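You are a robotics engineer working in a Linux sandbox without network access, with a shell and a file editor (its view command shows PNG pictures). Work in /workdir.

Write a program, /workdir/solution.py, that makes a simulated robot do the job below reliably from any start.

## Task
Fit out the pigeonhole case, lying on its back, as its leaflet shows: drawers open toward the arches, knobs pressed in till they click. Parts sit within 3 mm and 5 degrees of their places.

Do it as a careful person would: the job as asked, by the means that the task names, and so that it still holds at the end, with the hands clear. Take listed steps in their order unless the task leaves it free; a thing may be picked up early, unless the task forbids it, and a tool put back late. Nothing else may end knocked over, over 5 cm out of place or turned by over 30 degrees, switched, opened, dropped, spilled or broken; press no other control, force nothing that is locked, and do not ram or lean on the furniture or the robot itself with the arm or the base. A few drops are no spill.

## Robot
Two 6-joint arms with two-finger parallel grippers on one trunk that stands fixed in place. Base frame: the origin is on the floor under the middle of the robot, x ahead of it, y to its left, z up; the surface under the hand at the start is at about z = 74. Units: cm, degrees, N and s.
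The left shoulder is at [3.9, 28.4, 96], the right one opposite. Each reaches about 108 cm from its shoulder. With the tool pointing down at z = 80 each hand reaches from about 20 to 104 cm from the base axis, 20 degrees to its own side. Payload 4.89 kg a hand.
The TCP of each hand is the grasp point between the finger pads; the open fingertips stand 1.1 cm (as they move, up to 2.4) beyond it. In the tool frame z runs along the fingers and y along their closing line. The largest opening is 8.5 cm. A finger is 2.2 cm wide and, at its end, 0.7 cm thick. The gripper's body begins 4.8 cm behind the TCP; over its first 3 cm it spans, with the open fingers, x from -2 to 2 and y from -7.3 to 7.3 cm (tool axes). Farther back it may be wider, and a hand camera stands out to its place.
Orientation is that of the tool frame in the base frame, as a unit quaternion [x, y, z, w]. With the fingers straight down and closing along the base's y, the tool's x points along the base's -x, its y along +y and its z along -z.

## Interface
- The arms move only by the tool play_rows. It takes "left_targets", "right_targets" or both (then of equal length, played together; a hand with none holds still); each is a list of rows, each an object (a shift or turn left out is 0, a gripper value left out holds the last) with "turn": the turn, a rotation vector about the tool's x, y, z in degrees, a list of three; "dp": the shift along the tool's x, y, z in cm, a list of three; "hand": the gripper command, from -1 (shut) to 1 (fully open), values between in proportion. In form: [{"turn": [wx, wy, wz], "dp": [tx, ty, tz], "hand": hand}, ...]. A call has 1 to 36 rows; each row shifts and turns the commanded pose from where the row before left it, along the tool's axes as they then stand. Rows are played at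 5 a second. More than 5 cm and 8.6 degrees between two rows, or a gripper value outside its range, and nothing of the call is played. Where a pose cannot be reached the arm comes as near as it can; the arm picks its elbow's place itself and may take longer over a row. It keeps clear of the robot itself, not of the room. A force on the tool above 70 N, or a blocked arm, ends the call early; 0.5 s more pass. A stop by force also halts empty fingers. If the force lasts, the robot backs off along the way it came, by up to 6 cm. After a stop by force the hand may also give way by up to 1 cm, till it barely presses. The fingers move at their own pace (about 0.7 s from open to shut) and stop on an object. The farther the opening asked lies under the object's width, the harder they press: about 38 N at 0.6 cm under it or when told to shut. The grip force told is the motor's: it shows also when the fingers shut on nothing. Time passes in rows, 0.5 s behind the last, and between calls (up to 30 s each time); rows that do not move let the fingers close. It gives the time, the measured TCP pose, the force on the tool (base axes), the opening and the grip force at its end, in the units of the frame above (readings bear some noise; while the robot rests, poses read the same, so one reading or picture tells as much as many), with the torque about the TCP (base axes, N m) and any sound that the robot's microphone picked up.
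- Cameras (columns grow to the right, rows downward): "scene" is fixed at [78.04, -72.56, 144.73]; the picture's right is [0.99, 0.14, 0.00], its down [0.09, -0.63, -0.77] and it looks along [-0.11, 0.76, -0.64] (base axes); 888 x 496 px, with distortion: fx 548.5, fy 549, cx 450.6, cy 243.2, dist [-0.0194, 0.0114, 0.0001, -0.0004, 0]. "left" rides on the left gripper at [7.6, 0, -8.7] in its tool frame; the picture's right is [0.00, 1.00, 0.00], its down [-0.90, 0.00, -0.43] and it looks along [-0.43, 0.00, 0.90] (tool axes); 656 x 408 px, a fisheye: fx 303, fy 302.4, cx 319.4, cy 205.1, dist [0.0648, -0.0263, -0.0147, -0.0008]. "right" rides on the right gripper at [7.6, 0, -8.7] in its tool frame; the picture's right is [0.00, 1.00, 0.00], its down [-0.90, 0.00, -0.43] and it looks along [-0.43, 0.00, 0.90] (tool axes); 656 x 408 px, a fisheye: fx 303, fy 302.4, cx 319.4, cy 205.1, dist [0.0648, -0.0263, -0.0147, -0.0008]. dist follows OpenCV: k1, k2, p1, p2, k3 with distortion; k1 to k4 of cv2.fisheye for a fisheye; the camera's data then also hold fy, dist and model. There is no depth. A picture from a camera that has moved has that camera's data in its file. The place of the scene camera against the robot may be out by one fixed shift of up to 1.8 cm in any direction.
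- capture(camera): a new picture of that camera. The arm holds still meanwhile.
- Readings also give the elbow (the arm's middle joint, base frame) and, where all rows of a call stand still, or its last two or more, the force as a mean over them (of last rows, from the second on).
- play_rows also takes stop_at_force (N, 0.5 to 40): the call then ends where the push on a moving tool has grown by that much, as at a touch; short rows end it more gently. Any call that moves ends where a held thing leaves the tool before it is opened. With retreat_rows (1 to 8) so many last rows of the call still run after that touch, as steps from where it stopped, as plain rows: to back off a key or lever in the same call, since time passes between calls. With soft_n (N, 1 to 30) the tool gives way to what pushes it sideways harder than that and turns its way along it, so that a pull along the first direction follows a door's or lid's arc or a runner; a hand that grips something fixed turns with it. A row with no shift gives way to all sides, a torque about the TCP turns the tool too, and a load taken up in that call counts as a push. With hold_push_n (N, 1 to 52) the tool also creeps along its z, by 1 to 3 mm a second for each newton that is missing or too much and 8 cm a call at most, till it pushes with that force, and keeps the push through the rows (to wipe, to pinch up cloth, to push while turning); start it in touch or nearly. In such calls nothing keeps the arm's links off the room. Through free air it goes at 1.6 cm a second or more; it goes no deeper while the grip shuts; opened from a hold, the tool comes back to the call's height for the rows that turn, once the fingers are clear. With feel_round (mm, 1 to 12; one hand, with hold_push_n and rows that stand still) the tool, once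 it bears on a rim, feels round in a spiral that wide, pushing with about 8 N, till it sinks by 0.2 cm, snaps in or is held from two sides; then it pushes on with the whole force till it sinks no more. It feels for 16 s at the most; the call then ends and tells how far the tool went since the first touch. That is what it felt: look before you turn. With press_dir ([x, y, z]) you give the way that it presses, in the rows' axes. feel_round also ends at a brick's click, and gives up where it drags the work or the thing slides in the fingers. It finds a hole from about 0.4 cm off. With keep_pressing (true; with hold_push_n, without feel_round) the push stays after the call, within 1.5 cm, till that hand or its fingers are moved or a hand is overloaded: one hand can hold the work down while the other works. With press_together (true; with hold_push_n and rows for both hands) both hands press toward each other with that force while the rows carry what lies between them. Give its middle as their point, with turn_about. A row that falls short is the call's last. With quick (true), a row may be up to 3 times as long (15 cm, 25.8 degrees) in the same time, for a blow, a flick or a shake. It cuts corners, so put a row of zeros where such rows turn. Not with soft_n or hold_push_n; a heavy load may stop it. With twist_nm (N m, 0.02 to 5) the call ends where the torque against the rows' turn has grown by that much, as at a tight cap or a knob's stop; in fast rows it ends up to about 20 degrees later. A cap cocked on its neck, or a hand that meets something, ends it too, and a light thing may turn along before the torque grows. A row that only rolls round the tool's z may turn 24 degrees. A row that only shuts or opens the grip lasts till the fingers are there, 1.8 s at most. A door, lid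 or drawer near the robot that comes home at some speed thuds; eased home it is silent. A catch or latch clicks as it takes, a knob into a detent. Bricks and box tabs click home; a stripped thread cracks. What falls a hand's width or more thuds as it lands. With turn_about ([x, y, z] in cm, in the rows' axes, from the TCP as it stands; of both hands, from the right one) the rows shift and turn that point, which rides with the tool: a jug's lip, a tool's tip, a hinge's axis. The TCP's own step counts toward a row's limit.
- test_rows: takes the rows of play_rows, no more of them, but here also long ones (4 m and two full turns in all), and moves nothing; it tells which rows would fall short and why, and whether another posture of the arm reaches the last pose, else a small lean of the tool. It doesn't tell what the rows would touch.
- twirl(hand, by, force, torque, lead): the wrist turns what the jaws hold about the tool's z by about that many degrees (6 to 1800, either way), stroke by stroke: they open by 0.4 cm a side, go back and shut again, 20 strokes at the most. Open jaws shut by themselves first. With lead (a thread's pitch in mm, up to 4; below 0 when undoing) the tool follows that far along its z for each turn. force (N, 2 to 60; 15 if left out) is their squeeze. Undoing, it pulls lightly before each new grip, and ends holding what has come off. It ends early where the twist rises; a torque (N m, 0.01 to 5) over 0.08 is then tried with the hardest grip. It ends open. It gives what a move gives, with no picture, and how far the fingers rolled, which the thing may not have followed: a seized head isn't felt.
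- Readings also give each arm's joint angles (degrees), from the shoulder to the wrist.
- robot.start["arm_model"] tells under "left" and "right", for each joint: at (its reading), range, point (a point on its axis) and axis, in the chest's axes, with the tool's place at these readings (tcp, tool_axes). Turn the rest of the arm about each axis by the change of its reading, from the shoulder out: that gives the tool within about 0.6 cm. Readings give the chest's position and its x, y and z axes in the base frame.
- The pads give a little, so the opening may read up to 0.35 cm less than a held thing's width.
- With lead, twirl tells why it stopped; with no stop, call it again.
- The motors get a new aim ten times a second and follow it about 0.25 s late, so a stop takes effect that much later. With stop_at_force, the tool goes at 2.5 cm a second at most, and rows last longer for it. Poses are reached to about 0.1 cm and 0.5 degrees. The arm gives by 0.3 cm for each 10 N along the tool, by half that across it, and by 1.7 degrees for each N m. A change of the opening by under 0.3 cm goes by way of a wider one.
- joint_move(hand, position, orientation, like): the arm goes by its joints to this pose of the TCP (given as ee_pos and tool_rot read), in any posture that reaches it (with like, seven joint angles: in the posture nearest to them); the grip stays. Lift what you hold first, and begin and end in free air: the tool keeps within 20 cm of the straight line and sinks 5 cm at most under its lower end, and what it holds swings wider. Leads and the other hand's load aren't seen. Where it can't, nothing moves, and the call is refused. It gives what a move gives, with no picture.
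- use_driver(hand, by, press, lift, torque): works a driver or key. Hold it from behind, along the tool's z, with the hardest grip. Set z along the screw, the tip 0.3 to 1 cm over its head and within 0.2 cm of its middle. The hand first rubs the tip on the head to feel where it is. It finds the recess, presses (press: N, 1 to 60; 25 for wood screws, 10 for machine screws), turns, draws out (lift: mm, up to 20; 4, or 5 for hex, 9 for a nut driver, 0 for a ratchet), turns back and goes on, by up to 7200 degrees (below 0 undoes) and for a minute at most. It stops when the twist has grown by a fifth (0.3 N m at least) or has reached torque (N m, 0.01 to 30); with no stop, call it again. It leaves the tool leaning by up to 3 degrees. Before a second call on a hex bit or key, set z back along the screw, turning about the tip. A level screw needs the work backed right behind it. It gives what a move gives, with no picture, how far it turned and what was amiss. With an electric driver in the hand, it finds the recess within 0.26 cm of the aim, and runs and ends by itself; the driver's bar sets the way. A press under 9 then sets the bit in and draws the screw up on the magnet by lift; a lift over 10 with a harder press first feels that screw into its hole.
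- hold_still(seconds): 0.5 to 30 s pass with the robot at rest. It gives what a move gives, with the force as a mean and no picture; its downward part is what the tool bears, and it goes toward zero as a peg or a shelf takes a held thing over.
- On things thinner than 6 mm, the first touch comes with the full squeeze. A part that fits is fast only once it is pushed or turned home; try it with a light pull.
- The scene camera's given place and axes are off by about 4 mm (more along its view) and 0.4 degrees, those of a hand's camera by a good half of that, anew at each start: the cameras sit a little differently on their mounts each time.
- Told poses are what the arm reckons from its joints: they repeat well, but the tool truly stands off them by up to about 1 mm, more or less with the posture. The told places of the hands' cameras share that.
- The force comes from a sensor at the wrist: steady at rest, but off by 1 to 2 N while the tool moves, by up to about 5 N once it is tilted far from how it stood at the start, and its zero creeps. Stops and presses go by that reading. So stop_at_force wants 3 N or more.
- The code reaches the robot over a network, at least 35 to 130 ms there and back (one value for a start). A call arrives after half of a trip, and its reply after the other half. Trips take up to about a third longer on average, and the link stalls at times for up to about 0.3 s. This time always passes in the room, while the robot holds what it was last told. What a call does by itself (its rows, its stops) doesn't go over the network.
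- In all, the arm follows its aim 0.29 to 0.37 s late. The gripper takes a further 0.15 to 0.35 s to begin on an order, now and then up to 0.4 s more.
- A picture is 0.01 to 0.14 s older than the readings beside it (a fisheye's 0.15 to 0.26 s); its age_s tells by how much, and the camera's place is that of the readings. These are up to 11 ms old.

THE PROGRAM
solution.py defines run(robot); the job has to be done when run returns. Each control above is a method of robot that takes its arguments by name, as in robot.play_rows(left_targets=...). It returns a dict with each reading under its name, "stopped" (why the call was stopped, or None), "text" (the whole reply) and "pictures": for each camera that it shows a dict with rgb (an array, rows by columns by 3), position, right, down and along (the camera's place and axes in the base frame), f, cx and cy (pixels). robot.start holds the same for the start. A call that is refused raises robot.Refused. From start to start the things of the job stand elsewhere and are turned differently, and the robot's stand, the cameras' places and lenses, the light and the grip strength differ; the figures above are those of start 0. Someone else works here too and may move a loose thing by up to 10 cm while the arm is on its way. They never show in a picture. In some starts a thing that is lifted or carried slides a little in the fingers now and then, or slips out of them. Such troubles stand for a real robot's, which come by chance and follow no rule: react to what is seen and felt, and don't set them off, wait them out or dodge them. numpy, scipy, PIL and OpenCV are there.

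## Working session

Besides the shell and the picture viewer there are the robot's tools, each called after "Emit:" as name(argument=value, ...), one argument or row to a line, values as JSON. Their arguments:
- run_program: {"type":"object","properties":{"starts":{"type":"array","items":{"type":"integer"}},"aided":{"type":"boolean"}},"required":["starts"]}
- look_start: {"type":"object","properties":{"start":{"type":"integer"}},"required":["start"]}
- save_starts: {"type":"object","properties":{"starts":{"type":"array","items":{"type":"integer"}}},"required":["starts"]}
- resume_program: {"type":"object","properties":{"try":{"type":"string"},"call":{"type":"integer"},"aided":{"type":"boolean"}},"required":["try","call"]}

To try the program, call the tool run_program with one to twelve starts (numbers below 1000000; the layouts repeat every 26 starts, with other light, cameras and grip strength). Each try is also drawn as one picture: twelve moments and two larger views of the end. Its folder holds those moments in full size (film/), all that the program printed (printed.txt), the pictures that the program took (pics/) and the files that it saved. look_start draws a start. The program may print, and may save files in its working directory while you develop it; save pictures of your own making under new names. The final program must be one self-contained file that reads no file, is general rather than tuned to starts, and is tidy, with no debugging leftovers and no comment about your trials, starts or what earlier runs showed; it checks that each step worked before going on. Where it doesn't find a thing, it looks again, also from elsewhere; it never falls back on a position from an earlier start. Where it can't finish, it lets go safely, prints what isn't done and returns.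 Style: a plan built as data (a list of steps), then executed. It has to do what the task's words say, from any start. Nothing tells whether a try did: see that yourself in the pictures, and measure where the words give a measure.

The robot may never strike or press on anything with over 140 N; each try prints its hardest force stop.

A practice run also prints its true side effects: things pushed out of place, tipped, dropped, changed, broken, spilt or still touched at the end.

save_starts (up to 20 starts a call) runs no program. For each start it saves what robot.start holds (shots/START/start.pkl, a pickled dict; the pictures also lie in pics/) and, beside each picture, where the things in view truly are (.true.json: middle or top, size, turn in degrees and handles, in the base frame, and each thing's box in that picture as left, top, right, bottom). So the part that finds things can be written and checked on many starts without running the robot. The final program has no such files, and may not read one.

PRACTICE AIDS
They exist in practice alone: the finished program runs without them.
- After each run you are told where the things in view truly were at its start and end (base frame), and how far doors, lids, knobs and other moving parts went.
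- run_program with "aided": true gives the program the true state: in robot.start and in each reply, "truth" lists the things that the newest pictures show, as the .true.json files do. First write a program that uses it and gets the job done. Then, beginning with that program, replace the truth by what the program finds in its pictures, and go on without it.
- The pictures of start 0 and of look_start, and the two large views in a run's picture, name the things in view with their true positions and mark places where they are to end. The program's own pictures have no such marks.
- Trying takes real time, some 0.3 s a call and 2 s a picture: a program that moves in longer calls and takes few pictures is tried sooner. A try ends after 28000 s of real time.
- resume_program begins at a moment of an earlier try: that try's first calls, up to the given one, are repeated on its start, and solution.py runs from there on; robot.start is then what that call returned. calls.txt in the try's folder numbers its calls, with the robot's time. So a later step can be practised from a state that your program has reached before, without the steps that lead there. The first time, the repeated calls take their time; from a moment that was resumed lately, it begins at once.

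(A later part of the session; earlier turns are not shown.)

```bash
cd /workdir && cat src/50_parts.py src/60_bench.py
```

```text
# --------------------------------------------------------------- the case and its parts
# In the case's frame, y points from the drawers to the arches.

RIM = TABLE + 9.3
TABLE_DEPTH = 70
FURNITURE = stack(box((-10, 150), (-10, TABLE_DEPTH), (-9, 0)),     # in the table's frame: its top,
                  box((-10, 150), (TABLE_DEPTH - 2, 90), (0, 99)),  # the walls behind and beside it,
                  box((119, 150), (-150, 90), (0, 99)),
                  *[box((x, 150), (-150, -25), (-9, top))           # and the slanting bureau
                    for x, top in ((64, 17), (72, 24.5), (82, 32))])
GROOVES = (-8.2, 0.0, 8.2)
BAYS = (-12.3, -4.1, 4.1, 12.3)


@dataclass(eq=False)
class Kind:
    """A kind of thing: its shape, how it looks on the table and how it may be held."""
    name: str
    shape: object
    boxes: np.ndarray
    top: float = 0.0            # the height of its top where it waits
    colour: object = None
    score: float = 0.0          # the least match that counts as found
    count: int = 1
    period: int = 180           # turned by this much it is the same again
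    rack: tuple = None          # the size of the rack that it waits in
    slots: tuple = ()           # where the rack's slots are
    grips: tuple = ()
    entry: float = 0.0          # how far over its place it first meets the case
    flush: bool = False         # its place has no room for the fingers
    thumb: tuple = (0, 0, 0)    # where it is pushed home
    fallen: tuple = ()          # other ways to rest: upper face, outline, period, how unlikely

    @property
    def height(self):
        return 2 * self.boxes[:, 2, 2].max()

    @property
    def tall(self):
        return self.height > 8

    @property
    def length(self):
        return 2 * self.boxes[0, :2, :2].max()

    @property
    def size(self):
        """Half the length, depth and height of its first box."""
        return np.diag(self.boxes[0])[:3]

    @property
    def middle(self):
        return shift(*self.boxes[0, :3, 3])

    def flips(self, pose):
        """The four poses in which its box takes up the same room, the most upright first."""
        return sorted([pose @ self.middle @ turn(*half) @ inverse(self.middle)
                       for half in 180 * np.eye(4, 3)], key=lambda pose: -pose[2, 2])

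    def resting(self, face):
        """Its pose on a floor at the origin, with this face up."""
        pose = inverse(as_pose(face))
        return shift(z=-lowest(pose @ self.boxes)) @ pose


@dataclass(eq=False)
class Thing:
    kind: Kind
    pose: np.ndarray
    fitted: bool = False

    @property
    def boxes(self):
        return self.pose @ self.kind.boxes

    @property
    def tilt(self):
        return slope(self.pose[:3, 2])

    @property
    def twins(self):
        """The poses that cannot be told from its own, and offer other grips."""
        if self.kind is KNOB:
            return [self.pose @ turn(z=yaw) for yaw in range(0, 360, 45)]
        if self.kind is VALANCE:
            return [self.pose, self.pose @ shift(z=-self.kind.height) @ turn(y=180)]
        return self.kind.flips(self.pose) if self.kind is SLAT else [self.pose]


@dataclass(eq=False)
class Grip:
    """How the fingertips take a part: across `width`, along the part's y turned by `yaw`."""
    width: float
    depth: float
    yaw: float = 0.0
    aside: float = 0.0          # off the part's middle, across the closing line
    along: float = 0.0          # off the part's middle, along the closing line
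    cost: float = 0.0
    risk: float = 0.0           # a further cost where the part is to be fitted with this grip
    slew: float = 0.0           # the fingers come askew by this much and turn the part as they shut
    slack: float = 0.35         # how far the shut fingers may be off the width
    face: tuple = (0,) * 6      # what counts as the top, as a step from the part's own

    @property
    def opening(self):
        return min(WIDE_OPEN, self.width + 1.4 + abs(self.slew) / 15)

    @property
    def pivot(self):
        """The middle of the pads in the part's frame, with y along the closing line."""
        return as_pose(self.face) @ turn(z=self.yaw) @ shift(self.aside, self.along, -self.depth / 2)

    @property
    def swing(self):
        """How the part moves as the fingers shut."""
        return self.pivot @ turn(z=self.slew) @ inverse(self.pivot)

    def hold(self, flip, lean):
        """The tool's pose in the part's frame; leant, the fingertips' corners keep the depth."""
        ahead = 1.1 * np.sin(np.radians(lean))
        return (self.pivot @ turn(z=flip) @ down(ahead, 0, abs(ahead) - self.depth / 2, lean=lean)
                @ shift(z=-fingertip(self.width)))


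def block(width, depth, height, x=0.0, y=0.0, top=0.0):
    return box((x - width / 2, x + width / 2), (y - depth / 2, y + depth / 2), (top - height, top))


def plain(name, width, depth, height, light=True, **facts):
    return Kind(name, Prism([rectangle(width, depth)], height, light=light),
                stack(block(width, depth, height)), **facts)


CASE_OPENING = mirrored([
    (0.55, -7.6), (0.55, -7.2), (7.65, -7.2), (7.65, -7.6), (8.75, -7.6), (8.75, -7.2),
    (15.9, -7.2), (15.9, -3.2), (16.2, -3.2), (16.2, -2.5), (15.9, -2.5), (15.9, 4.15),
    (16.2, 4.15), (16.2, 6.8), (8.75, 6.8), (8.75, 7.2), (7.65, 7.2), (7.65, 6.8),
    (0.55, 6.8), (0.55, 7.2)])
DIVIDER_TOP = mirrored([(0.5, -7.3), (0.5, -3.0), (0.2, -3.0), (0.2, -2.3), (0.5, -2.3),
                        (0.5, 4.3), (0.2, 4.3), (0.2, 7.3)])
ARCH = [(3.1 * np.cos(angle), 1.3 * np.sin(angle) - 1.3) for angle in np.radians(range(84, 0, -13))]
VALANCE_TOP = mirrored([*ARCH, (3.13, -1.3), (3.85, -1.3), (3.85, 1.3)])
KNOB_RINGS = [(0.53, 0), (0.74, -0.25), (0.8, -0.6), (0.77, -1.0), (0.43, -1.42), (0.59, -1.85),
              (0.56, -2.0), (0.27, -2.01), (0.27, -2.6), (0.19, -2.7)]
KNOB_SIDE = (0, -0.785, -0.547, 79, 0, 0)
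KNOB_FOOT = (0, 0, -2.7, 180, 0, 0)
SLAT_SIDE = (0, -0.3, -1.0, 90, 0, 0)
VALANCE_EDGES = [(0, -1.3, -0.45, 90, 0, 0), (0, 1.3, -0.45, -90, 0, 0)]
DRAWER_SIDES = [(7.0, 90, (0, 1.9, -3.8, -90, 0, 0)), (7.0, 90, (0, -1.9, -3.8, 90, 0, 0)),
                (3.8, 0, (3.5, 0, -3.8, 0, 90, 0)), (3.8, 0, (-3.5, 0, -3.8, 0, -90, 0)),
                (7.0, 90, (0, 0, -8.5, 180, 0, 0))]

HOLE = [(0.35 * np.cos(angle), -0.35 * np.sin(angle)) for angle in np.radians(range(0, 360, 36))]
DIVIDER_EDGE = Prism([DIVIDER_TOP], 0, 0.2)
DRAWER_FRONT = Prism([rectangle(7, 3.8), np.array(HOLE)], 0, 0.8)

CASE = Kind("case", Prism([rectangle(34, 16.8), CASE_OPENING[::-1]], 0, 0.4),
            stack(block(34, 1.2, 9, y=-7.8), block(34, 1.6, 9, y=7.6),
                  block(1.1, 16.8, 9, x=-16.45), block(1.1, 16.8, 9, x=16.45),
                  block(34, 16.8, 0.5, top=-8.5),
                  *[block(0.5, 0.5, 0.8, x, 7.6, 0.8) for x in (-12.3, 12.3)]))
EASEL = shift(z=0.5) @ turn(x=60.3)
LEAFLET = Kind("leaflet", Prism([rectangle(42, 29.7, y=14.85)], 0, 0.8),
               stack(box((-21.3, 21.3), (-0.6, 30.5), (-1, 0.25)),
                     inverse(EASEL) @ box((-21.3, 21.3), (13.5, 23.5), (0, 24))))
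HOLDER = plain("knob holder", 7.8, 7.8, 1.4, top=1.4, colour=lit_wood, score=0.33, period=90)
DIVIDER = Kind("divider", Prism([DIVIDER_TOP], 8.5, bevel=0.023), stack(block(1, 14.6, 8.5)),
               top=8.9, colour=lit_wood, score=0.25, count=3, period=360,
               rack=(14.1, 17.6), slots=[(x, 0) for x in (-4.8, 0, 4.8)],
               grips=[Grip(1.0, depth, 90, aside, cost=abs(aside) / 3 + 4 * (depth < 2))
                      for depth in (2.6, 1.1) for aside in (0, -4, 4, -6.3, 6.3)],
               entry=8.5)
SLAT = plain("slat", 7.7, 0.6, 8.5, top=8.9, colour=lit_wood, score=0.3, count=4,
             rack=(10.7, 17.1), slots=[(0, y) for y in (-6.6, -2.2, 2.2, 6.6)], entry=8.5,
             grips=[*[Grip(0.6, depth, 0, aside, cost=abs(aside) + 4 * (depth < 2))
                      for depth in (2.6, 1.1) for aside in (0, -2.7, 2.7)],
                    Grip(7.7, 0.5, 90, cost=2, face=SLAT_SIDE)])
DRAWER = plain("drawer", 7.0, 3.8, 8.5, top=8.5, colour=lit_wood, score=0.3, count=4, period=360,
               grips=[Grip(7.0, 1.3, 90), Grip(3.8, 1.1, cost=1),
                      *[Grip(7.0, 2.6, 90, y, cost=1, risk=np.inf) for y in (-1, 1)],
                      *[Grip(3.8, 2.0, 0, x, cost=2, risk=np.inf) for x in (-2.6, 2.6)],
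                      *[Grip(width, 2.0, yaw, cost=1, risk=np.inf, slack=0.6, face=face)
                        for width, yaw, face in DRAWER_SIDES]],
               entry=8.5, flush=True)
KNOB = Kind("knob", Turned(KNOB_RINGS),
            stack(block(1.5, 1.5, 1.2), block(1, 1, 2), block(0.5, 0.5, 2.7)),
            top=2.7, colour=walnut, score=0.95, count=4, period=15, entry=0.7,
            fallen=[(KNOB_SIDE, Prism([mirrored(KNOB_RINGS[::-1]) + (0, 0.7)], 0), 360, 0),
                    (KNOB_FOOT, Turned(KNOB_RINGS), 1, 0)],
            grips=[*[Grip(1.6, 1.5, yaw, aside, cost=3 * abs(aside), slack=0.25)
                     for aside in (0, -0.45, 0.45) for yaw in range(0, 180, 15)],
                   Grip(1.6, 2.55, 90, risk=np.inf, face=KNOB_FOOT, slack=0.6),
                   *[Grip(1.6, 1.47, 90, aside, cost=abs(aside), face=KNOB_SIDE)
                     for aside in (0.3, 0.7, -0.5)],
                   *[Grip(1.6 + 1.1 * abs(np.cos(yaw)), 1.47, np.degrees(yaw), aside, -0.65 * np.cos(yaw),
                          2 + 3 * abs(aside), np.inf, face=KNOB_SIDE, slack=1.2)
                     for aside in (0, -0.5, 0.5) for yaw in np.radians(range(0, 180, 15))]])
VALANCE = Kind("valance", Prism([VALANCE_TOP], 0.9, 0.2, light=False, bevel=0.035),
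               stack(block(7.7, 1.3, 0.9, y=0.65), *[block(1.5, 2.6, 0.9, x) for x in (-3.1, 3.1)]),
               top=0.9, colour=walnut, score=1.0, count=4, period=360,
               grips=(Grip(7.7, 0.5, 90), Grip(1.3, 0.5, along=0.65, risk=6),
                      *[Grip(2.6, 0.5, aside=x, cost=1.5, risk=np.inf) for x in (-3.3, 3.3)],
                      *[Grip(7.7, 0.5, 90, aside=y, cost=3) for y in (-0.9, 0.9)],
                      *[Grip(width, 2.0, yaw, cost=1, risk=np.inf, face=face)
                        for width, yaw in ((7.7, 90), (0.9, 0)) for face in VALANCE_EDGES]),
               entry=0.9, flush=True, thumb=(1.5, 0.55, 0),
               fallen=[(VALANCE_EDGES[0], Prism([rectangle(7.7, 1.1)], 0), 180, 0.35)])
CORNICE = plain("cornice", 34.6, 2.15, 1.4, light=False, top=1.4, colour=walnut, score=0.7,
                grips=[Grip(2.15, 1.05, aside=x, cost=abs(x) / 2 + abs(slew) / 6, slew=slew,
                            risk=np.inf if slew else 0)
                       for x in (0, -4, 4, -8, 8, -13, 13) for slew in (0, -20, 20, -35, 35)],
                entry=0.8)

# The leaflet's steps: a kind of part, and where the tops of these parts belong in the case.
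PLAN = [(DIVIDER, [shift(x, -0.24) for x in GROOVES]),
        (SLAT, [shift(x, -2.85) for x in BAYS]),
        (DRAWER, [shift(x, -5.2) for x in BAYS]),
        (KNOB, [shift(x, -5.2, 2.0) for x in BAYS]),
        (VALANCE, [shift(x, 5.45) for x in BAYS]),
        (CORNICE, [shift(0, 7.65, 1.4)])]


# ------------------------------------------------------- the table and what stands on it

class Bench:
    """Knows where things stand, and takes the hands among them."""

    def __init__(self, robot):
        self.arms = [Arm(robot, "left"), Arm(robot, "right")]
        self.views = [View(robot.start["pictures"][arm.name], arm) for arm in self.arms]
        self.room = stack(box((-20, 14), (-55, 55), (0, 95)))
        self.unknown = stack(box((22, 150), (-150, 150), (0, TABLE + 27.5)))
        self.things, self.slots, self.calibrated, self.surveys = [], {}, [], itertools.count()
        self.case = self.table = self.length = self.active = None

    def loose(self, kind):
        return [thing for thing in self.things if thing.kind is kind and not thing.fitted]

    def boxes(self, *without):
        return stack(*[thing.boxes for thing in self.things if thing not in without])

    # ---- moving

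    def clearance(self, arm, poses):
        """The least room that the arm and its load have at these poses."""
        other, = [one for one in self.arms if one is not arm]
        parked = other.rest if self.active else other.pose
        movers = stack(*[arm.boxes(pose, arm.opening) for pose in poses],
                       *[pose @ arm.load.boxes for pose in poses if arm.load])
        return gaps(movers, stack(self.room, self.unknown, self.boxes(),
                                  other.boxes(parked, other.opening))).min()

    def route(self, arm, goal):
        """Poses on a clear way to the goal, no higher than they need be."""
        ways = []
        for height in TABLE + np.array([0, 18, 24, 30, 36, 42]):
            stops = [arm.pose, *[arm.raised(end, height - end[2, 3]) for end in (arm.pose, goal)], goal]
            if any(arm.joints(stop) is None for stop in stops):
                continue
            way = [pose for a, b in zip(stops, stops[1:]) if not np.allclose(a, b)
                   for pose in arm.swept(a, b)] or [goal]
            room = self.clearance(arm, way[1:] or way)
            if room > min(2.5, self.clearance(arm, [goal]) - 0.3):
                return way
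            ways.append((room, way))
        room, way = max(ways, key=lambda entry: entry[0], default=(0, None))
        if room < 0.4:
            raise Trouble(f"no clear way for the {arm.name} hand")
        return way

    def travel(self, arm, goal):
        """Takes one hand to the goal; the other one waits by its shoulder."""
        if self.active not in (None, arm):
            self.travel(self.active, self.active.rest)
        self.active = self.active and arm
        arm.play(self.route(arm, goal))
        if distance(arm.pose, goal) > 1.5:
            raise Trouble(f"the {arm.name} hand did not get where it was sent")

    def nearest(self, point):
        return sorted(self.arms, key=lambda arm: np.hypot(*(point[:2] - arm.base[:2])))

    def look_at(self, arm, point, height, yaws, leans=(0, 15, 30)):
        """Takes a picture of a point from above, if the hand can get there."""
        for lean, yaw in itertools.product(leans, yaws):
            pose = down(0, 0, height, yaw, lean)
            camera = pose @ arm.mount
            sight = camera[:3, :3] @ (0, -0.24, 1)
            spot = camera[:3, 3] + sight * (point[2] - camera[2, 3]) / sight[2]
            pose = shift(*(point - spot)[:2]) @ pose
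            if arm.reaches(pose) and self.clearance(arm, [pose]) > 1.5:
                self.travel(arm, pose)
                self.views.append(arm.look())
                return self.views[-1:]
        return []

    # ---- getting to know the place

    def explore(self):
        for arm in self.arms:
            arm.play(arm.swept(arm.pose, down(*arm.pose[:2, 3] * 0.95, TABLE + 39)))
        for arm in self.arms:
            self.travel(arm, arm.rest)
        self.active = self.arms[0]
        self.find_case()
        self.find_table()
        del self.views[:2]
        self.survey()
        self.find_leaflet()
        for arm in {view.arm: None for view in self.views}:
            self.calibrate(arm)

    def find_case(self):
        grid = Grid(np.eye(4), (20, 105), (-90, 60), 1.0)
        inside = np.mgrid[-16:17, -8:9].reshape(2, -1).T
        around = walk(rectangle(42, 25), 0.5)[0]
        for y in (25, -30, 0, -60, None):
            image = grid.slice(self.views, RIM - 4, orange, 1)
            score, rough = grid.match([(image, inside, 1), (image, around, -0.5)], range(0, 180, 5))[0]
            if score > 0.5 and self.fit_case(shift(z=RIM) @ rough):
                return
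            if y is not None:
                spot = np.array([60, y, TABLE])
                self.look_at(self.nearest(spot)[0], spot, TABLE + 40, (0, 30, -30))
        raise Trouble("the case was not found")

    def fit_case(self, rough):
        """Looks at the case from above and fits its rim; the first time, either way round."""
        centre, first = rough[:3, 3], self.case is None
        arm = self.nearest(centre)[0]
        ahead = np.degrees(np.arctan2(*(centre - arm.base)[1::-1]))
        views = [view for x, yaw in ((-6, -110), (6, -20), (-6, 70), (6, 150)) for view in
                 self.look_at(arm, moved(rough, (x, 0, 0)), TABLE + 31.5, [ahead + yaw])]
        grid = Grid(rough, (-30, 30), (-21, 21), 0.25)
        image = grid.slice(views, RIM, lit_wood)
        inside, outside = CASE.shape.pattern(0.4)
        _, pose = grid.match([(image, inside, 1), (image, outside, -1)], np.arange(-30, 31, 1.5))[0]
        mount, tried = arm.mount, []
        for _ in range(4):
            pose, support = fit(views, CASE.shape, pose @ turn(z=180 * first), (0.5, 0.5, 0, 0, 0, 1),
                                reaches=(9, 6, 4, 3, 2), calibrate=[arm] * first)
            tried.append((support, pose, arm.mount))
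        support, pose, arm.mount = max([*tried, (0.8 if first else 0.5, None, mount)],
                                       key=lambda entry: entry[0])
        if pose is not None:
            self.place_case(pose)
        return pose is not None

    def place_case(self, pose):
        """Notes where the case stands; what is fitted in it goes along."""
        if self.case is None:
            self.case = Thing(CASE, pose, True)
            self.things.append(self.case)
        change = pose @ inverse(self.case.pose)
        for thing in self.things:
            if thing.fitted:
                thing.pose = change @ thing.pose

    def find_table(self):
        """Finds the table's frame: x runs along its front edge, from its left corner."""
        centre = self.case.pose[:3, 3]
        grid = Grid(shift(*centre), (-70, 70), (-70, 70), 1.0)
        blue = grid.slice(self.views, TABLE, table_top, 2).ravel()
        blue, points = np.maximum(blue, 0.3 * blue), grid.points(TABLE).reshape(-1, 3) - centre
        fits = []
        for yaw in np.arange(-170, -10) + round(np.degrees(np.arctan2(centre[1], centre[0]))):
            x, y, _ = moved(turn(z=-yaw), points).T
            total = np.histogram2d(x, y, 200, [(-100, 100)] * 2, weights=blue)[0].cumsum(0).cumsum(1)
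            strips = total[:, TABLE_DEPTH:] - total[:, :-TABLE_DEPTH]
            front = np.argmax((strips[115:].max(0) - strips[:85].min(0))[50:90]) + 50
            left, right = strips[:85, front].argmin(), strips[115:, front].argmax() + 115
            fits.append((strips[right, front] - strips[left, front], yaw, left, right, front))
        _, yaw, left, right, front = max(fits)
        self.table = shift(*centre[:2]) @ turn(z=yaw) @ shift(left - 99, front - 99, TABLE)
        self.length = right - left
        self.room = stack(self.room, self.table @ FURNITURE)

    def survey(self):
        """Photographs the table round the case, from other spots each time."""
        turn_no = next(self.surveys)
        middle = moved(inverse(self.table), self.case.pose[:3, 3])[0]
        main = self.nearest(self.case.pose[:3, 3])[0]
        xs = [x for x in middle + np.arange(-45, 55, 18) - 9 * (turn_no % 2)
              if 0 < x < self.length]
        spots = [(x, 9 + 6 * turn_no % 12, 40) for x in xs] + [(x, 35 - 6 * turn_no % 12, -40)
                                                              for x in xs[::-1]]
        for arm in self.nearest(self.case.pose[:3, 3])[::-1]:
            for k, (x, y, yaw) in enumerate(spots):
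                spot = moved(self.table, (x, y, 3))
                near = np.hypot(*(spot - main.base)[:2]) < 80
                if arm is (main if near else self.nearest(spot)[0]):
                    back = heading(self.table) + 90
                    ahead = np.degrees(np.arctan2(*(spot - arm.base)[1::-1]))
                    self.look_at(arm, spot, TABLE + 30.5,
                                 (back + yaw * (-1) ** (k + turn_no), back, ahead))

    def find_leaflet(self):
        grid = Grid(self.table, (-10, self.length), (25, TABLE_DEPTH + 10), 0.6)
        xs, layers = np.linspace(-19.5, 19.5, 27), []
        for height in (0.5, 5, 10, 15):
            image = grid.slice(self.views, TABLE + height, paper, 2)
            y = max(1, height * np.tan(np.radians(30)))
            layers += [(image, np.c_[xs, 0 * xs + y], 1),
                       (image, np.array([(x, y) for x in (-23, -22, 22, 23)]), -0.3)]
        layers.append((layers[0][0], np.c_[xs, 0 * xs - 1], -1))
        score, pose = grid.match(layers, np.arange(-39, 40, 1.5))[0]
        pose, support = fit(self.views, LEAFLET.shape, pose @ shift(-0.4, 0.6) @ EASEL, (1, 1, 0, 0, 0, 2),
                            self.boxes(), (14, 9, 6, 4, 3, 2), pivot=inverse(EASEL))
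        note("leaflet", score, support)
        if score < 1.5:
            raise Trouble("the leaflet was not found")
        self.things.append(Thing(LEAFLET, pose))
        self.unknown = stack(self.table @ box((0, self.length), (0, TABLE_DEPTH), (0, 10.2)))

    def calibrate(self, arm):
        """Finds how the camera sits on the hand, from pictures of the case's rim."""
        if arm in self.calibrated:
            return
        ahead = np.degrees(np.arctan2(*(self.case.pose[:3, 3] - arm.base)[1::-1]))
        views = []
        for x, height, yaw, lean in ((-9, 18, -125, 0), (9, 18, -60, 0), (0, 27, -15, 12),
                                     (-9, 17, 20, 12), (9, 24, 70, 0), (0, 18, 130, 0)):
            views += self.look_at(arm, moved(self.case.pose, (x, 0, 0)), TABLE + height,
                                  ahead + yaw * np.array([1, 0.7, 0.4, 0]), (lean, lean + 15))
        pose, support = fit(views, CASE.shape, self.case.pose, (0.5, 0.5, 0, 0, 0, 1),
                            reaches=(9, 6, 4, 3, 2), calibrate=[arm])
        if support < 0.6:
            raise Trouble(f"the {arm.name} camera could not be calibrated")
        self.place_case(pose)
        self.calibrated.append(arm)
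```

```bash
cd /workdir && cat src/70_finder.py src/75_planner.py
```

```text
# ------------------------------------------------------------------- finding the parts

class Finder:
    """Finds the loose parts on the bench, and finds them again when they have moved."""

    def __init__(self, bench):
        self.bench = bench

    def missing(self, *kinds):
        return [kind for kind in kinds
                if sum(thing.kind is kind for thing in self.bench.things) < kind.count]

    def take_stock(self, *kinds):
        """Surveys the table afresh while parts of these kinds are unaccounted for."""
        bench = self.bench
        for again in (False, True, True, True):
            if again and self.missing(*kinds):
                bench.views = []
                bench.survey()
            for kind in self.missing(*kinds):
                grid = Grid(bench.table, (-4, bench.length), (-4, TABLE_DEPTH), 0.2)
                if not kind.rack:
                    self.search(kind, bench.views, grid)
                elif kind not in bench.slots:
                    self.find_rack(kind, bench.views, grid)
                    continue
                if kind.tall and self.missing(kind):
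                    self.rummage(kind, bench.views[:], bench.case.pose[:3, 3], 60)

    def seek(self, kind, spot):
        """Looks for a part round the spot where it was last, then all over the table."""
        bench = self.bench
        bench.views = []
        looks = [(yaw, 28, (0, 15, 30)) for yaw in (30, 150, 90, -90)]
        if kind.tall:
            looks += [(yaw, 19, (20, 5)) for yaw in (-150, -30, 30, 90, 150)]
        for yaw, height, leans in looks:
            yaw += heading(bench.table)
            for arm in bench.nearest(spot):
                if arm in bench.calibrated and bench.look_at(
                        arm, spot + moved(turn(z=yaw), (-3, 0, 0)), TABLE + height,
                        yaw + np.array([0, 30, -30, 60, -60]), leans):
                    break
        if kind.tall:
            near = [part for part in bench.loose(kind) if np.hypot(*(part.pose[:3, 3] - spot)[:2]) < 18]
            self.rummage(kind, bench.views[:], spot, 25, near)
        else:
            self.search(kind, bench.views, Grid(shift(*spot[:2], TABLE), (-35, 35), (-35, 35), 0.2))
        self.take_stock(kind)

    def rummage(self, kind, views, spot, radius, near=()):
        """Finds a tall part however it has come to lie, and anew those `near` that it may have hit."""
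        bench, size, foot = self.bench, kind.size, shift(z=-kind.height)
        bench.things = [thing for thing in bench.things if thing not in near]
        stayed = stack(*[part.pose @ foot @ turn(*lean * (size == size[:2].max())) @ inverse(foot)
                         @ kind.middle for part in near for lean in range(-8, 9)])
        middles = stack(stayed, boxes_on(find_rods(views, spot, radius, bench.boxes()), size))
        while self.missing(kind):
            known, tried = bench.boxes(), []
            solid = stack(*[thing.boxes for thing in bench.things if thing.kind.shape])
            trust = 0.2 * (np.arange(len(middles)) < len(stayed))
            for k in np.argsort(-outlined(views, middles, size, known) - trust):
                pose = middles[k] @ inverse(kind.middle)
                if len(tried) < 10 and gaps(pose @ kind.boxes, solid).min() > -0.3 and all(
                        distance(middles[k], other @ kind.middle) > 0.4 for _, other in tried):
                    pose, support = self.either_way(views, kind, kind.flips(pose)[0], known)
                    lines = outlined(views, stack(pose @ kind.middle), size, known)[0]
                    tried.append((support + lines + trust[k], pose))
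            score, pose = max(tried, key=lambda entry: entry[0], default=(0, None))
            note("rummage", np.sort([entry[0] for entry in tried])[::-1][:3], pose is not None and (pose[:3, 3], slope(pose[:3, 2])))
            if score < 0.9:
                return
            bench.things.append(Thing(kind, pose))
            if kind is DRAWER:
                self.front(bench.things[-1], views)

    def search(self, kind, views, grid):
        """Adds to the bench's things those of this kind that the views show."""
        bench, others, found = self.bench, self.bench.boxes(), []
        looks = [(shift(z=kind.top), kind.top - 0.6 * (kind is KNOB), kind.shape, kind.period, 0),
                 *[(kind.resting(face), 0.7, *facts) for face, *facts in kind.fallen]]
        for rest, height, outline, period, doubt in looks:
            image = grid.slice(views, TABLE + height, kind.colour, 4, others)
            inside, outside = outline.pattern(0.25)
            yaws = np.arange(0, period, 50 / (5 + abs(inside).max() * 1.5))
            for score, pose in grid.match([(image, inside, 1), (image, outside, -1)], yaws, 1.4):
                if score >= kind.score and gaps(pose @ rest @ kind.boxes, others).min() > -0.4:
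                    seeing = self.best_views(views, pose @ rest, others)
                    pose, support = self.either_way(seeing, kind, pose @ rest, others)
                    merit = score / kind.score + support - doubt - 0.5 * (len(seeing) < 2)
                    found.append((merit, support, pose))
                    note("cand", kind.name, len(seeing), score, support, pose[:3, 3], slope(pose[:3, 2]))
        for merit, support, pose in sorted(found, key=lambda entry: -entry[0]):
            if (merit > 1.75 and support > 0.45 and self.missing(kind)
                    and gaps(pose @ kind.boxes, bench.boxes()).min() > -0.4):
                bench.things.append(Thing(kind, pose))
                if kind is DRAWER:
                    self.face(bench.things[-1], views)

    def find_rack(self, kind, views, grid):
        """Finds a rack by the whole row of parts that waits in it."""
        bench, others = self.bench, self.bench.boxes()
        inside, outside = Prism([rectangle(*2 * kind.size[:2], *slot) for slot in kind.slots], 0).pattern(0.25)
        image = grid.slice(views, TABLE + kind.top, kind.colour, 4, others)
        for score, pose in grid.match([(image, inside, 1), (image, outside, -1)], range(0, 180, 2))[:3]:
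            rack = Thing(Kind("rack", None, stack(block(*kind.rack, 1.9))), pose @ shift(z=1.9))
            slots = [pose @ shift(*slot, kind.top) for slot in kind.slots]
            row = [self.either_way(self.best_views(views, slot, others), kind, slot, stack(
                others, rack.boxes, *[other @ kind.boxes for other in slots if other is not slot]))
                for slot in slots]
            note("rack", kind.name, score, np.array([support for _, support in row]), pose[:3, 3])
            if score > kind.score and min(support for _, support in row) > 0.45:
                bench.slots[kind] = [pose for pose, _ in row]
                bench.things += [rack, *[Thing(kind, pose) for pose, _ in row]]
                return

    def either_way(self, views, kind, pose, blockers):
        """Measures a part; one with two unlike ends is tried both ways round."""
        middle = shift(*(pose @ kind.middle)[:3, 3])
        poses = [pose, middle @ turn(z=180) @ inverse(middle) @ pose if kind is KNOB else pose @ turn(z=180)]
        return max([self.measure(views, kind, pose, blockers, 4)
                    for pose in poses[:1 + (kind in (DIVIDER, VALANCE, KNOB))]], key=lambda entry: entry[1])

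    @staticmethod
    def measure(views, kind, pose, blockers, reach):
        """Fits a part's pose; it stands, and on the table, unless several views plainly say not."""
        reaches, middle = (reach, 4, 3, 2), inverse(pose) @ shift(*(pose @ kind.middle)[:3, 3])
        tilt = len(views) > 2
        free, best = fit(views, kind.shape, pose, (0.3, 0.3, 0.1, tilt, tilt, 4), blockers, reaches,
                         pivot=middle)
        if slope(pose[:3, 2]) > 2.5:
            return free, best
        spread = np.array([0.3, 0.3, 0.1, 0, 0, 3 * (kind is not KNOB)])
        pose, support = fit(views, kind.shape, shift(*pose[:3, 3]) @ turn(z=heading(pose)), spread,
                            blockers, reaches)
        above = pose[2, 3] - TABLE - kind.top
        if above < (0.6 if kind.rack else 0.18):
            pose, support = fit(views, kind.shape, shift(z=-above) @ pose, spread * (1, 1, 0, 0, 0, 1),
                                blockers, (3, 2))
        return (free, best) if best > support + 0.12 and slope(free[:3, 2]) > 2.5 else (pose, support)

    @staticmethod
    def best_views(views, pose, blockers):
        point = pose[:3, 3]
        seeing = [view for view in views if view.shows(point[None], blockers)[0]]
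        return sorted(seeing, key=lambda view: np.sum((view.eye - point) ** 2)
                      / (view.eye - point)[2])[:5]

    def front(self, drawer, views):
        """Turns a drawer's frame so that z points out of its front, which is the warmer wood."""
        band = level(walk(rectangle(7.1, 3.9), 0.4, 0.3)[0], -0.5)

        def warmth(pose):
            points = moved(pose, np.r_[band, band * (0.6, 0.6, -0.1)])
            return np.median(np.concatenate([[0], *[
                sample(view.tones, view.project(points)[None])[0, view.shows(points, self.bench.boxes()), 0]
                for view in views]]))

        drawer.pose = max(DRAWER.flips(drawer.pose), key=warmth)
        if drawer.tilt < 30:
            self.face(drawer, views)

    def face(self, drawer, views):
        """Turns a drawer's frame so that y points out of its open side.

        Into the open side the light falls from above, so it is darkest under the front.
        """
        bench, vote = self.bench, 0.0
        across, depths = np.mgrid[-2.7:2.7:7j, 1.3:7.9:12j].reshape(2, -1)
        for yaw in (None, -90, 90, -60, 120, -120, 60):
            if yaw is not None:
                way = drawer.pose @ turn(z=yaw)
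                views = bench.look_at(bench.nearest(way[:3, 3])[0], moved(way, (-8, 0, -4)),
                                      TABLE + 18, [heading(way)], (0, 15))
            for view, side in itertools.product(views, (1, -1)):
                points = moved(drawer.pose, np.c_[across, 0 * across + 1.9 * side, -depths])
                facing = side * unit(view.eye - points.mean(0)) @ drawer.pose[:3, 1]
                shown = view.shows(points, bench.boxes(drawer))
                if facing > 0.28 and shown.mean() > 0.6:
                    light = sample(view.tones, view.project(points)[None])[0, shown, 2]
                    vote += side * facing * (np.polyfit(depths[shown], light, 1)[0] - 0.015)
            if abs(vote) > 0.04:
                break
        drawer.pose = drawer.pose @ turn(z=180 * (vote < 0))


# --------------------------------------------------------- choosing how to hold a part

LEANS = sorted((*range(-50, 51, 10), -35, 35), key=abs)


@dataclass
class Move:
    """A way to take a part to a goal: its place in the case or, with no place, the table."""
    cost: float
    arm: Arm
    part: Thing
    grip: Grip
    hold: np.ndarray
    goal: np.ndarray
    place: np.ndarray
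    proud: float            # it is let go this far over its goal


def shortfall(room, wanted):
    return np.inf if room < 0.12 else 6 * max(0.0, 1 - room / wanted) ** 2


class Planner:
    """Weighs arms, grips and leans by how much room and reach they leave."""

    def __init__(self, bench):
        self.bench = bench
        self.shunned = []       # moves that have gone wrong

    def awkwardness(self, arm, pose, grip, load, others, tips_need):
        """How awkward it is for the hand to stand at this pose, and to rise from it."""
        if slope(-pose[:3, 2]) > 62 or not arm.reaches(pose):
            return np.inf
        top = arm.lifted(pose, grip.opening, load)
        slant = np.hypot(*(top - pose)[:2, 3])
        if slant > 3:
            return np.inf
        hand = pose @ stack(hand_boxes(round(grip.width, 1))[:2], hand_boxes(round(grip.opening, 1)))
        if lowest(hand) < TABLE - 0.15:
            return np.inf
        around, links = stack(others, self.bench.room), arm.link_boxes(pose)
        parked, = [other.parked for other in self.bench.arms if other is not arm]
        return (slope(-pose[:3, 2]) / 20 + slant + max(0, 30 - arm.joints(top)[2]) / 15
                + shortfall(gaps(hand[:6], others).min(), tips_need)
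                + shortfall(gaps(hand[6:], around).min(), 1.0)
                + shortfall(gaps(links, around).min() - 0.8, 3.0)
                + shortfall(gaps(stack(links, arm.boxes(top, grip.opening)), parked, 9).min() - 5, 4))

    @functools.lru_cache(maxsize=None)
    def taking(self, part, arm, grip, flip, lean, without):
        """What it costs to take a part in this way, if the things `without` were gone."""
        kind, others = part.kind, self.bench.boxes(part, *without)
        hold, held = grip.hold(flip, lean), part.pose @ grip.swing
        cost = self.awkwardness(arm, held @ hold, grip, inverse(hold) @ kind.boxes, others, 0.7)
        if cost == np.inf or (grip.slew and gaps(held @ kind.boxes, others).min() < 0.5):
            return np.inf
        eye = (held @ hold @ arm.mount)[:3, 3]
        return (cost + 3 * hidden(eye, moved(part.pose, kind.shape.points[::5]), others).mean()
                + 2 * sum(move.arm is arm and np.allclose(move.hold, hold) for move in self.shunned))

    def choose(self, part, place=None, spot=None, without=(), least=30.0):
        """The least awkward move of a part to a place or a spot; None if all cost too much."""
        bench, kind, best = self.bench, part.kind, None
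        others = bench.boxes(part, *without)
        if kind in (DRAWER, VALANCE) and place is not None and part.tilt > 30:
            return None         # which way it faces is told once it is set right
        goals = [spot] if place is None else [bench.case.pose @ place @ turn(z=yaw) for yaw
                                              in range(0, 360, max(kind.period, 45))]
        grips = [grip for grip in kind.grips
                 if slope((part.pose @ grip.pivot)[:3, 2]) < (60 if kind is KNOB else 110)
                 and (part.tilt > 10 or not any(grip.face))]

        def releases(grip):
            """How far over its goal the part may be let go, and at what cost."""
            if place is not None and kind.flush:
                return [(grip.depth, 0)]
            return [(0, 0), (3.0, 2)][:1 + (place is not None and kind.tall)]

        for lean, grip, arm, flip in itertools.product(LEANS, grips, bench.arms, (0, 180)):
            cost = grip.cost + (0 if place is None else grip.risk) + 0.3 * (arm is not bench.active)
            if cost + abs(lean) / 10 >= least + part.tilt / 10:
                continue
            cost += self.taking(part, arm, grip, flip, lean, tuple(without))
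            if cost >= least:
                continue
            hold = grip.hold(flip, lean)
            for goal, (proud, extra) in itertools.product(goals, releases(grip)):
                total = cost + extra + self.awkwardness(arm, shift(z=proud + 0.25 * bool(proud)) @ goal @ hold,
                                                        grip, inverse(hold) @ kind.boxes, others, 0.2)
                if total < least:
                    least, best = total, Move(total, arm, part, grip, hold, goal, place, proud)
        return best

    def free_spots(self, part):
        """Poses in which a part has room to wait for its turn, in its rack or on the table."""
        bench, kind = self.bench, part.kind
        if kind.rack:
            others = stack(*[thing.boxes for thing in bench.things if thing.kind.shape and thing is not part])
            return [slot @ turn(z=yaw) for slot in bench.slots[kind] for yaw in (0, 180)
                    if gaps(slot @ kind.boxes, others).min() > 1]
        return self.table_spots(part, min(part.tilt, 100) if kind is KNOB and part.tilt > 45 else 0)

    def table_spots(self, part, about_x, about_y=0):
        """Poses with room on the table between the arms, for a part that is tipped like this."""
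        bench, kind = self.bench, part.kind
        others = stack(bench.boxes(part), bench.case.pose @ block(42, 26, 9))
        rest = kind.resting((0, 0, 0, about_x, about_y, 0))
        spots = [bench.table @ shift(x, y) @ turn(z=yaw) @ rest for x in np.arange(8, bench.length - 8, 4)
                 for y in range(7, 50, 4) for yaw in range(0, 360, 45)]

        def roomy(spot):
            outline = moved(inverse(bench.table) @ spot @ kind.boxes[0], CORNERS)[:, :2]
            return (np.all((outline > 3.5) & (outline < (bench.length - 4, TABLE_DEPTH - 8)))
                    and gaps(spot @ kind.boxes, others).min() > 2.5)

        spots.sort(key=lambda spot: np.linalg.norm(spot[:2, 3] - (55, 0)))
        return list(itertools.islice(filter(roomy, spots), 0, 200, 5))

    @staticmethod
    def astray(part):
        """Whether a part leans, stands on its head or has stuck on its way in."""
        return part.tilt > (135 if part.kind is KNOB else 4) or lowest(part.boxes) > TABLE + 0.7

    def parking(self, move):
        """Where to put down the part in the fingers: back where it stood, or on a free spot."""
        part, load, others = move.part, move.arm.load, self.bench.boxes()
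        spots = [part.pose @ move.grip.swing] * (not self.astray(part)) + self.free_spots(part)
        costs = [self.awkwardness(move.arm, spot @ inverse(load.pose), move.grip, load.boxes, others, 0.2)
                 for spot in spots]
        if min(costs, default=np.inf) == np.inf:
            raise Trouble(f"there is no room to put the {part.kind.name} down")
        return spots[np.argmin(costs)]

    def relay(self, part, place, without=(), least=40.0):
        """A move to a spot on the table from where the part gets to its place more easily."""
        best = None
        for spot in self.free_spots(part):
            second = self.choose(Thing(part.kind, spot), place, None, [part, *without], min(least, 9))
            first = second and self.choose(part, None, spot, without, least - second.cost)
            if first:
                least, best = first.cost + second.cost - 0.5, first
        return best

    def turn_round(self, part, without, least):
        """A move that leaves a fallen part on its side, but where it can be set upright."""
        best, uprights, up = None, self.free_spots(part)[:8], part.pose[2, :3]
        x, y, z = np.sign(up) * (abs(up) == abs(up).max())
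        for spot in self.table_spots(part, 90 * (z - y), 90 * x):
            first, lying = self.choose(part, None, spot, without, least), Thing(part.kind, spot)
            for upright in uprights if first else ():
                second = self.choose(lying, None, upright, without, least - first.cost)
                if second:
                    least, best = first.cost + second.cost, first
        return best

    def plan(self, kind, places):
        """Shares out the places among the parts, and returns the move to begin with."""
        parts = self.bench.loose(kind)
        if not parts:
            raise Trouble(f"no {kind.name} was found")
        self.taking.cache_clear()
        for part in filter(self.astray, parts):     # it may be in the others' way, so it goes first
            twins = [Thing(kind, pose) for pose in part.twins]
            moves = [move for twin in twins for place in places
                     if (move := self.choose(twin, place, without=[part]))]
            moves = moves or [move for twin in twins if (move := self.relay(twin, places[0], [part]))]
            least = min([move.cost for move in moves], default=40)
            if kind is not KNOB and part.tilt > 60 and least > 8:
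                moves = [move for twin in twins if (move := self.turn_round(twin, [part], least))] or moves
            if moves:
                move = min(moves, key=lambda move: move.cost)
                part.pose, move.part = move.part.pose, part
                return move
        costs = [[getattr(self.choose(part, place, without=parts, least=15), "cost", 30)
                  for place in places] for part in parts]
        pairs = [(parts[i], places[j]) for i, j in zip(*linear_sum_assignment(costs))]
        moves = [move for part, place in pairs if (move := self.choose(part, place))]
        if not moves:
            moves = [move for part, place in pairs if (move := self.relay(part, place))]
        move = min(moves, key=lambda move: move.cost, default=None)
        if move is None:
            raise Trouble(f"no {kind.name} can be taken to its place")
        if move.place is not None and move.cost > 5 and kind.height < 2:
            return self.relay(move.part, move.place, least=move.cost + 1) or move
        return move
```

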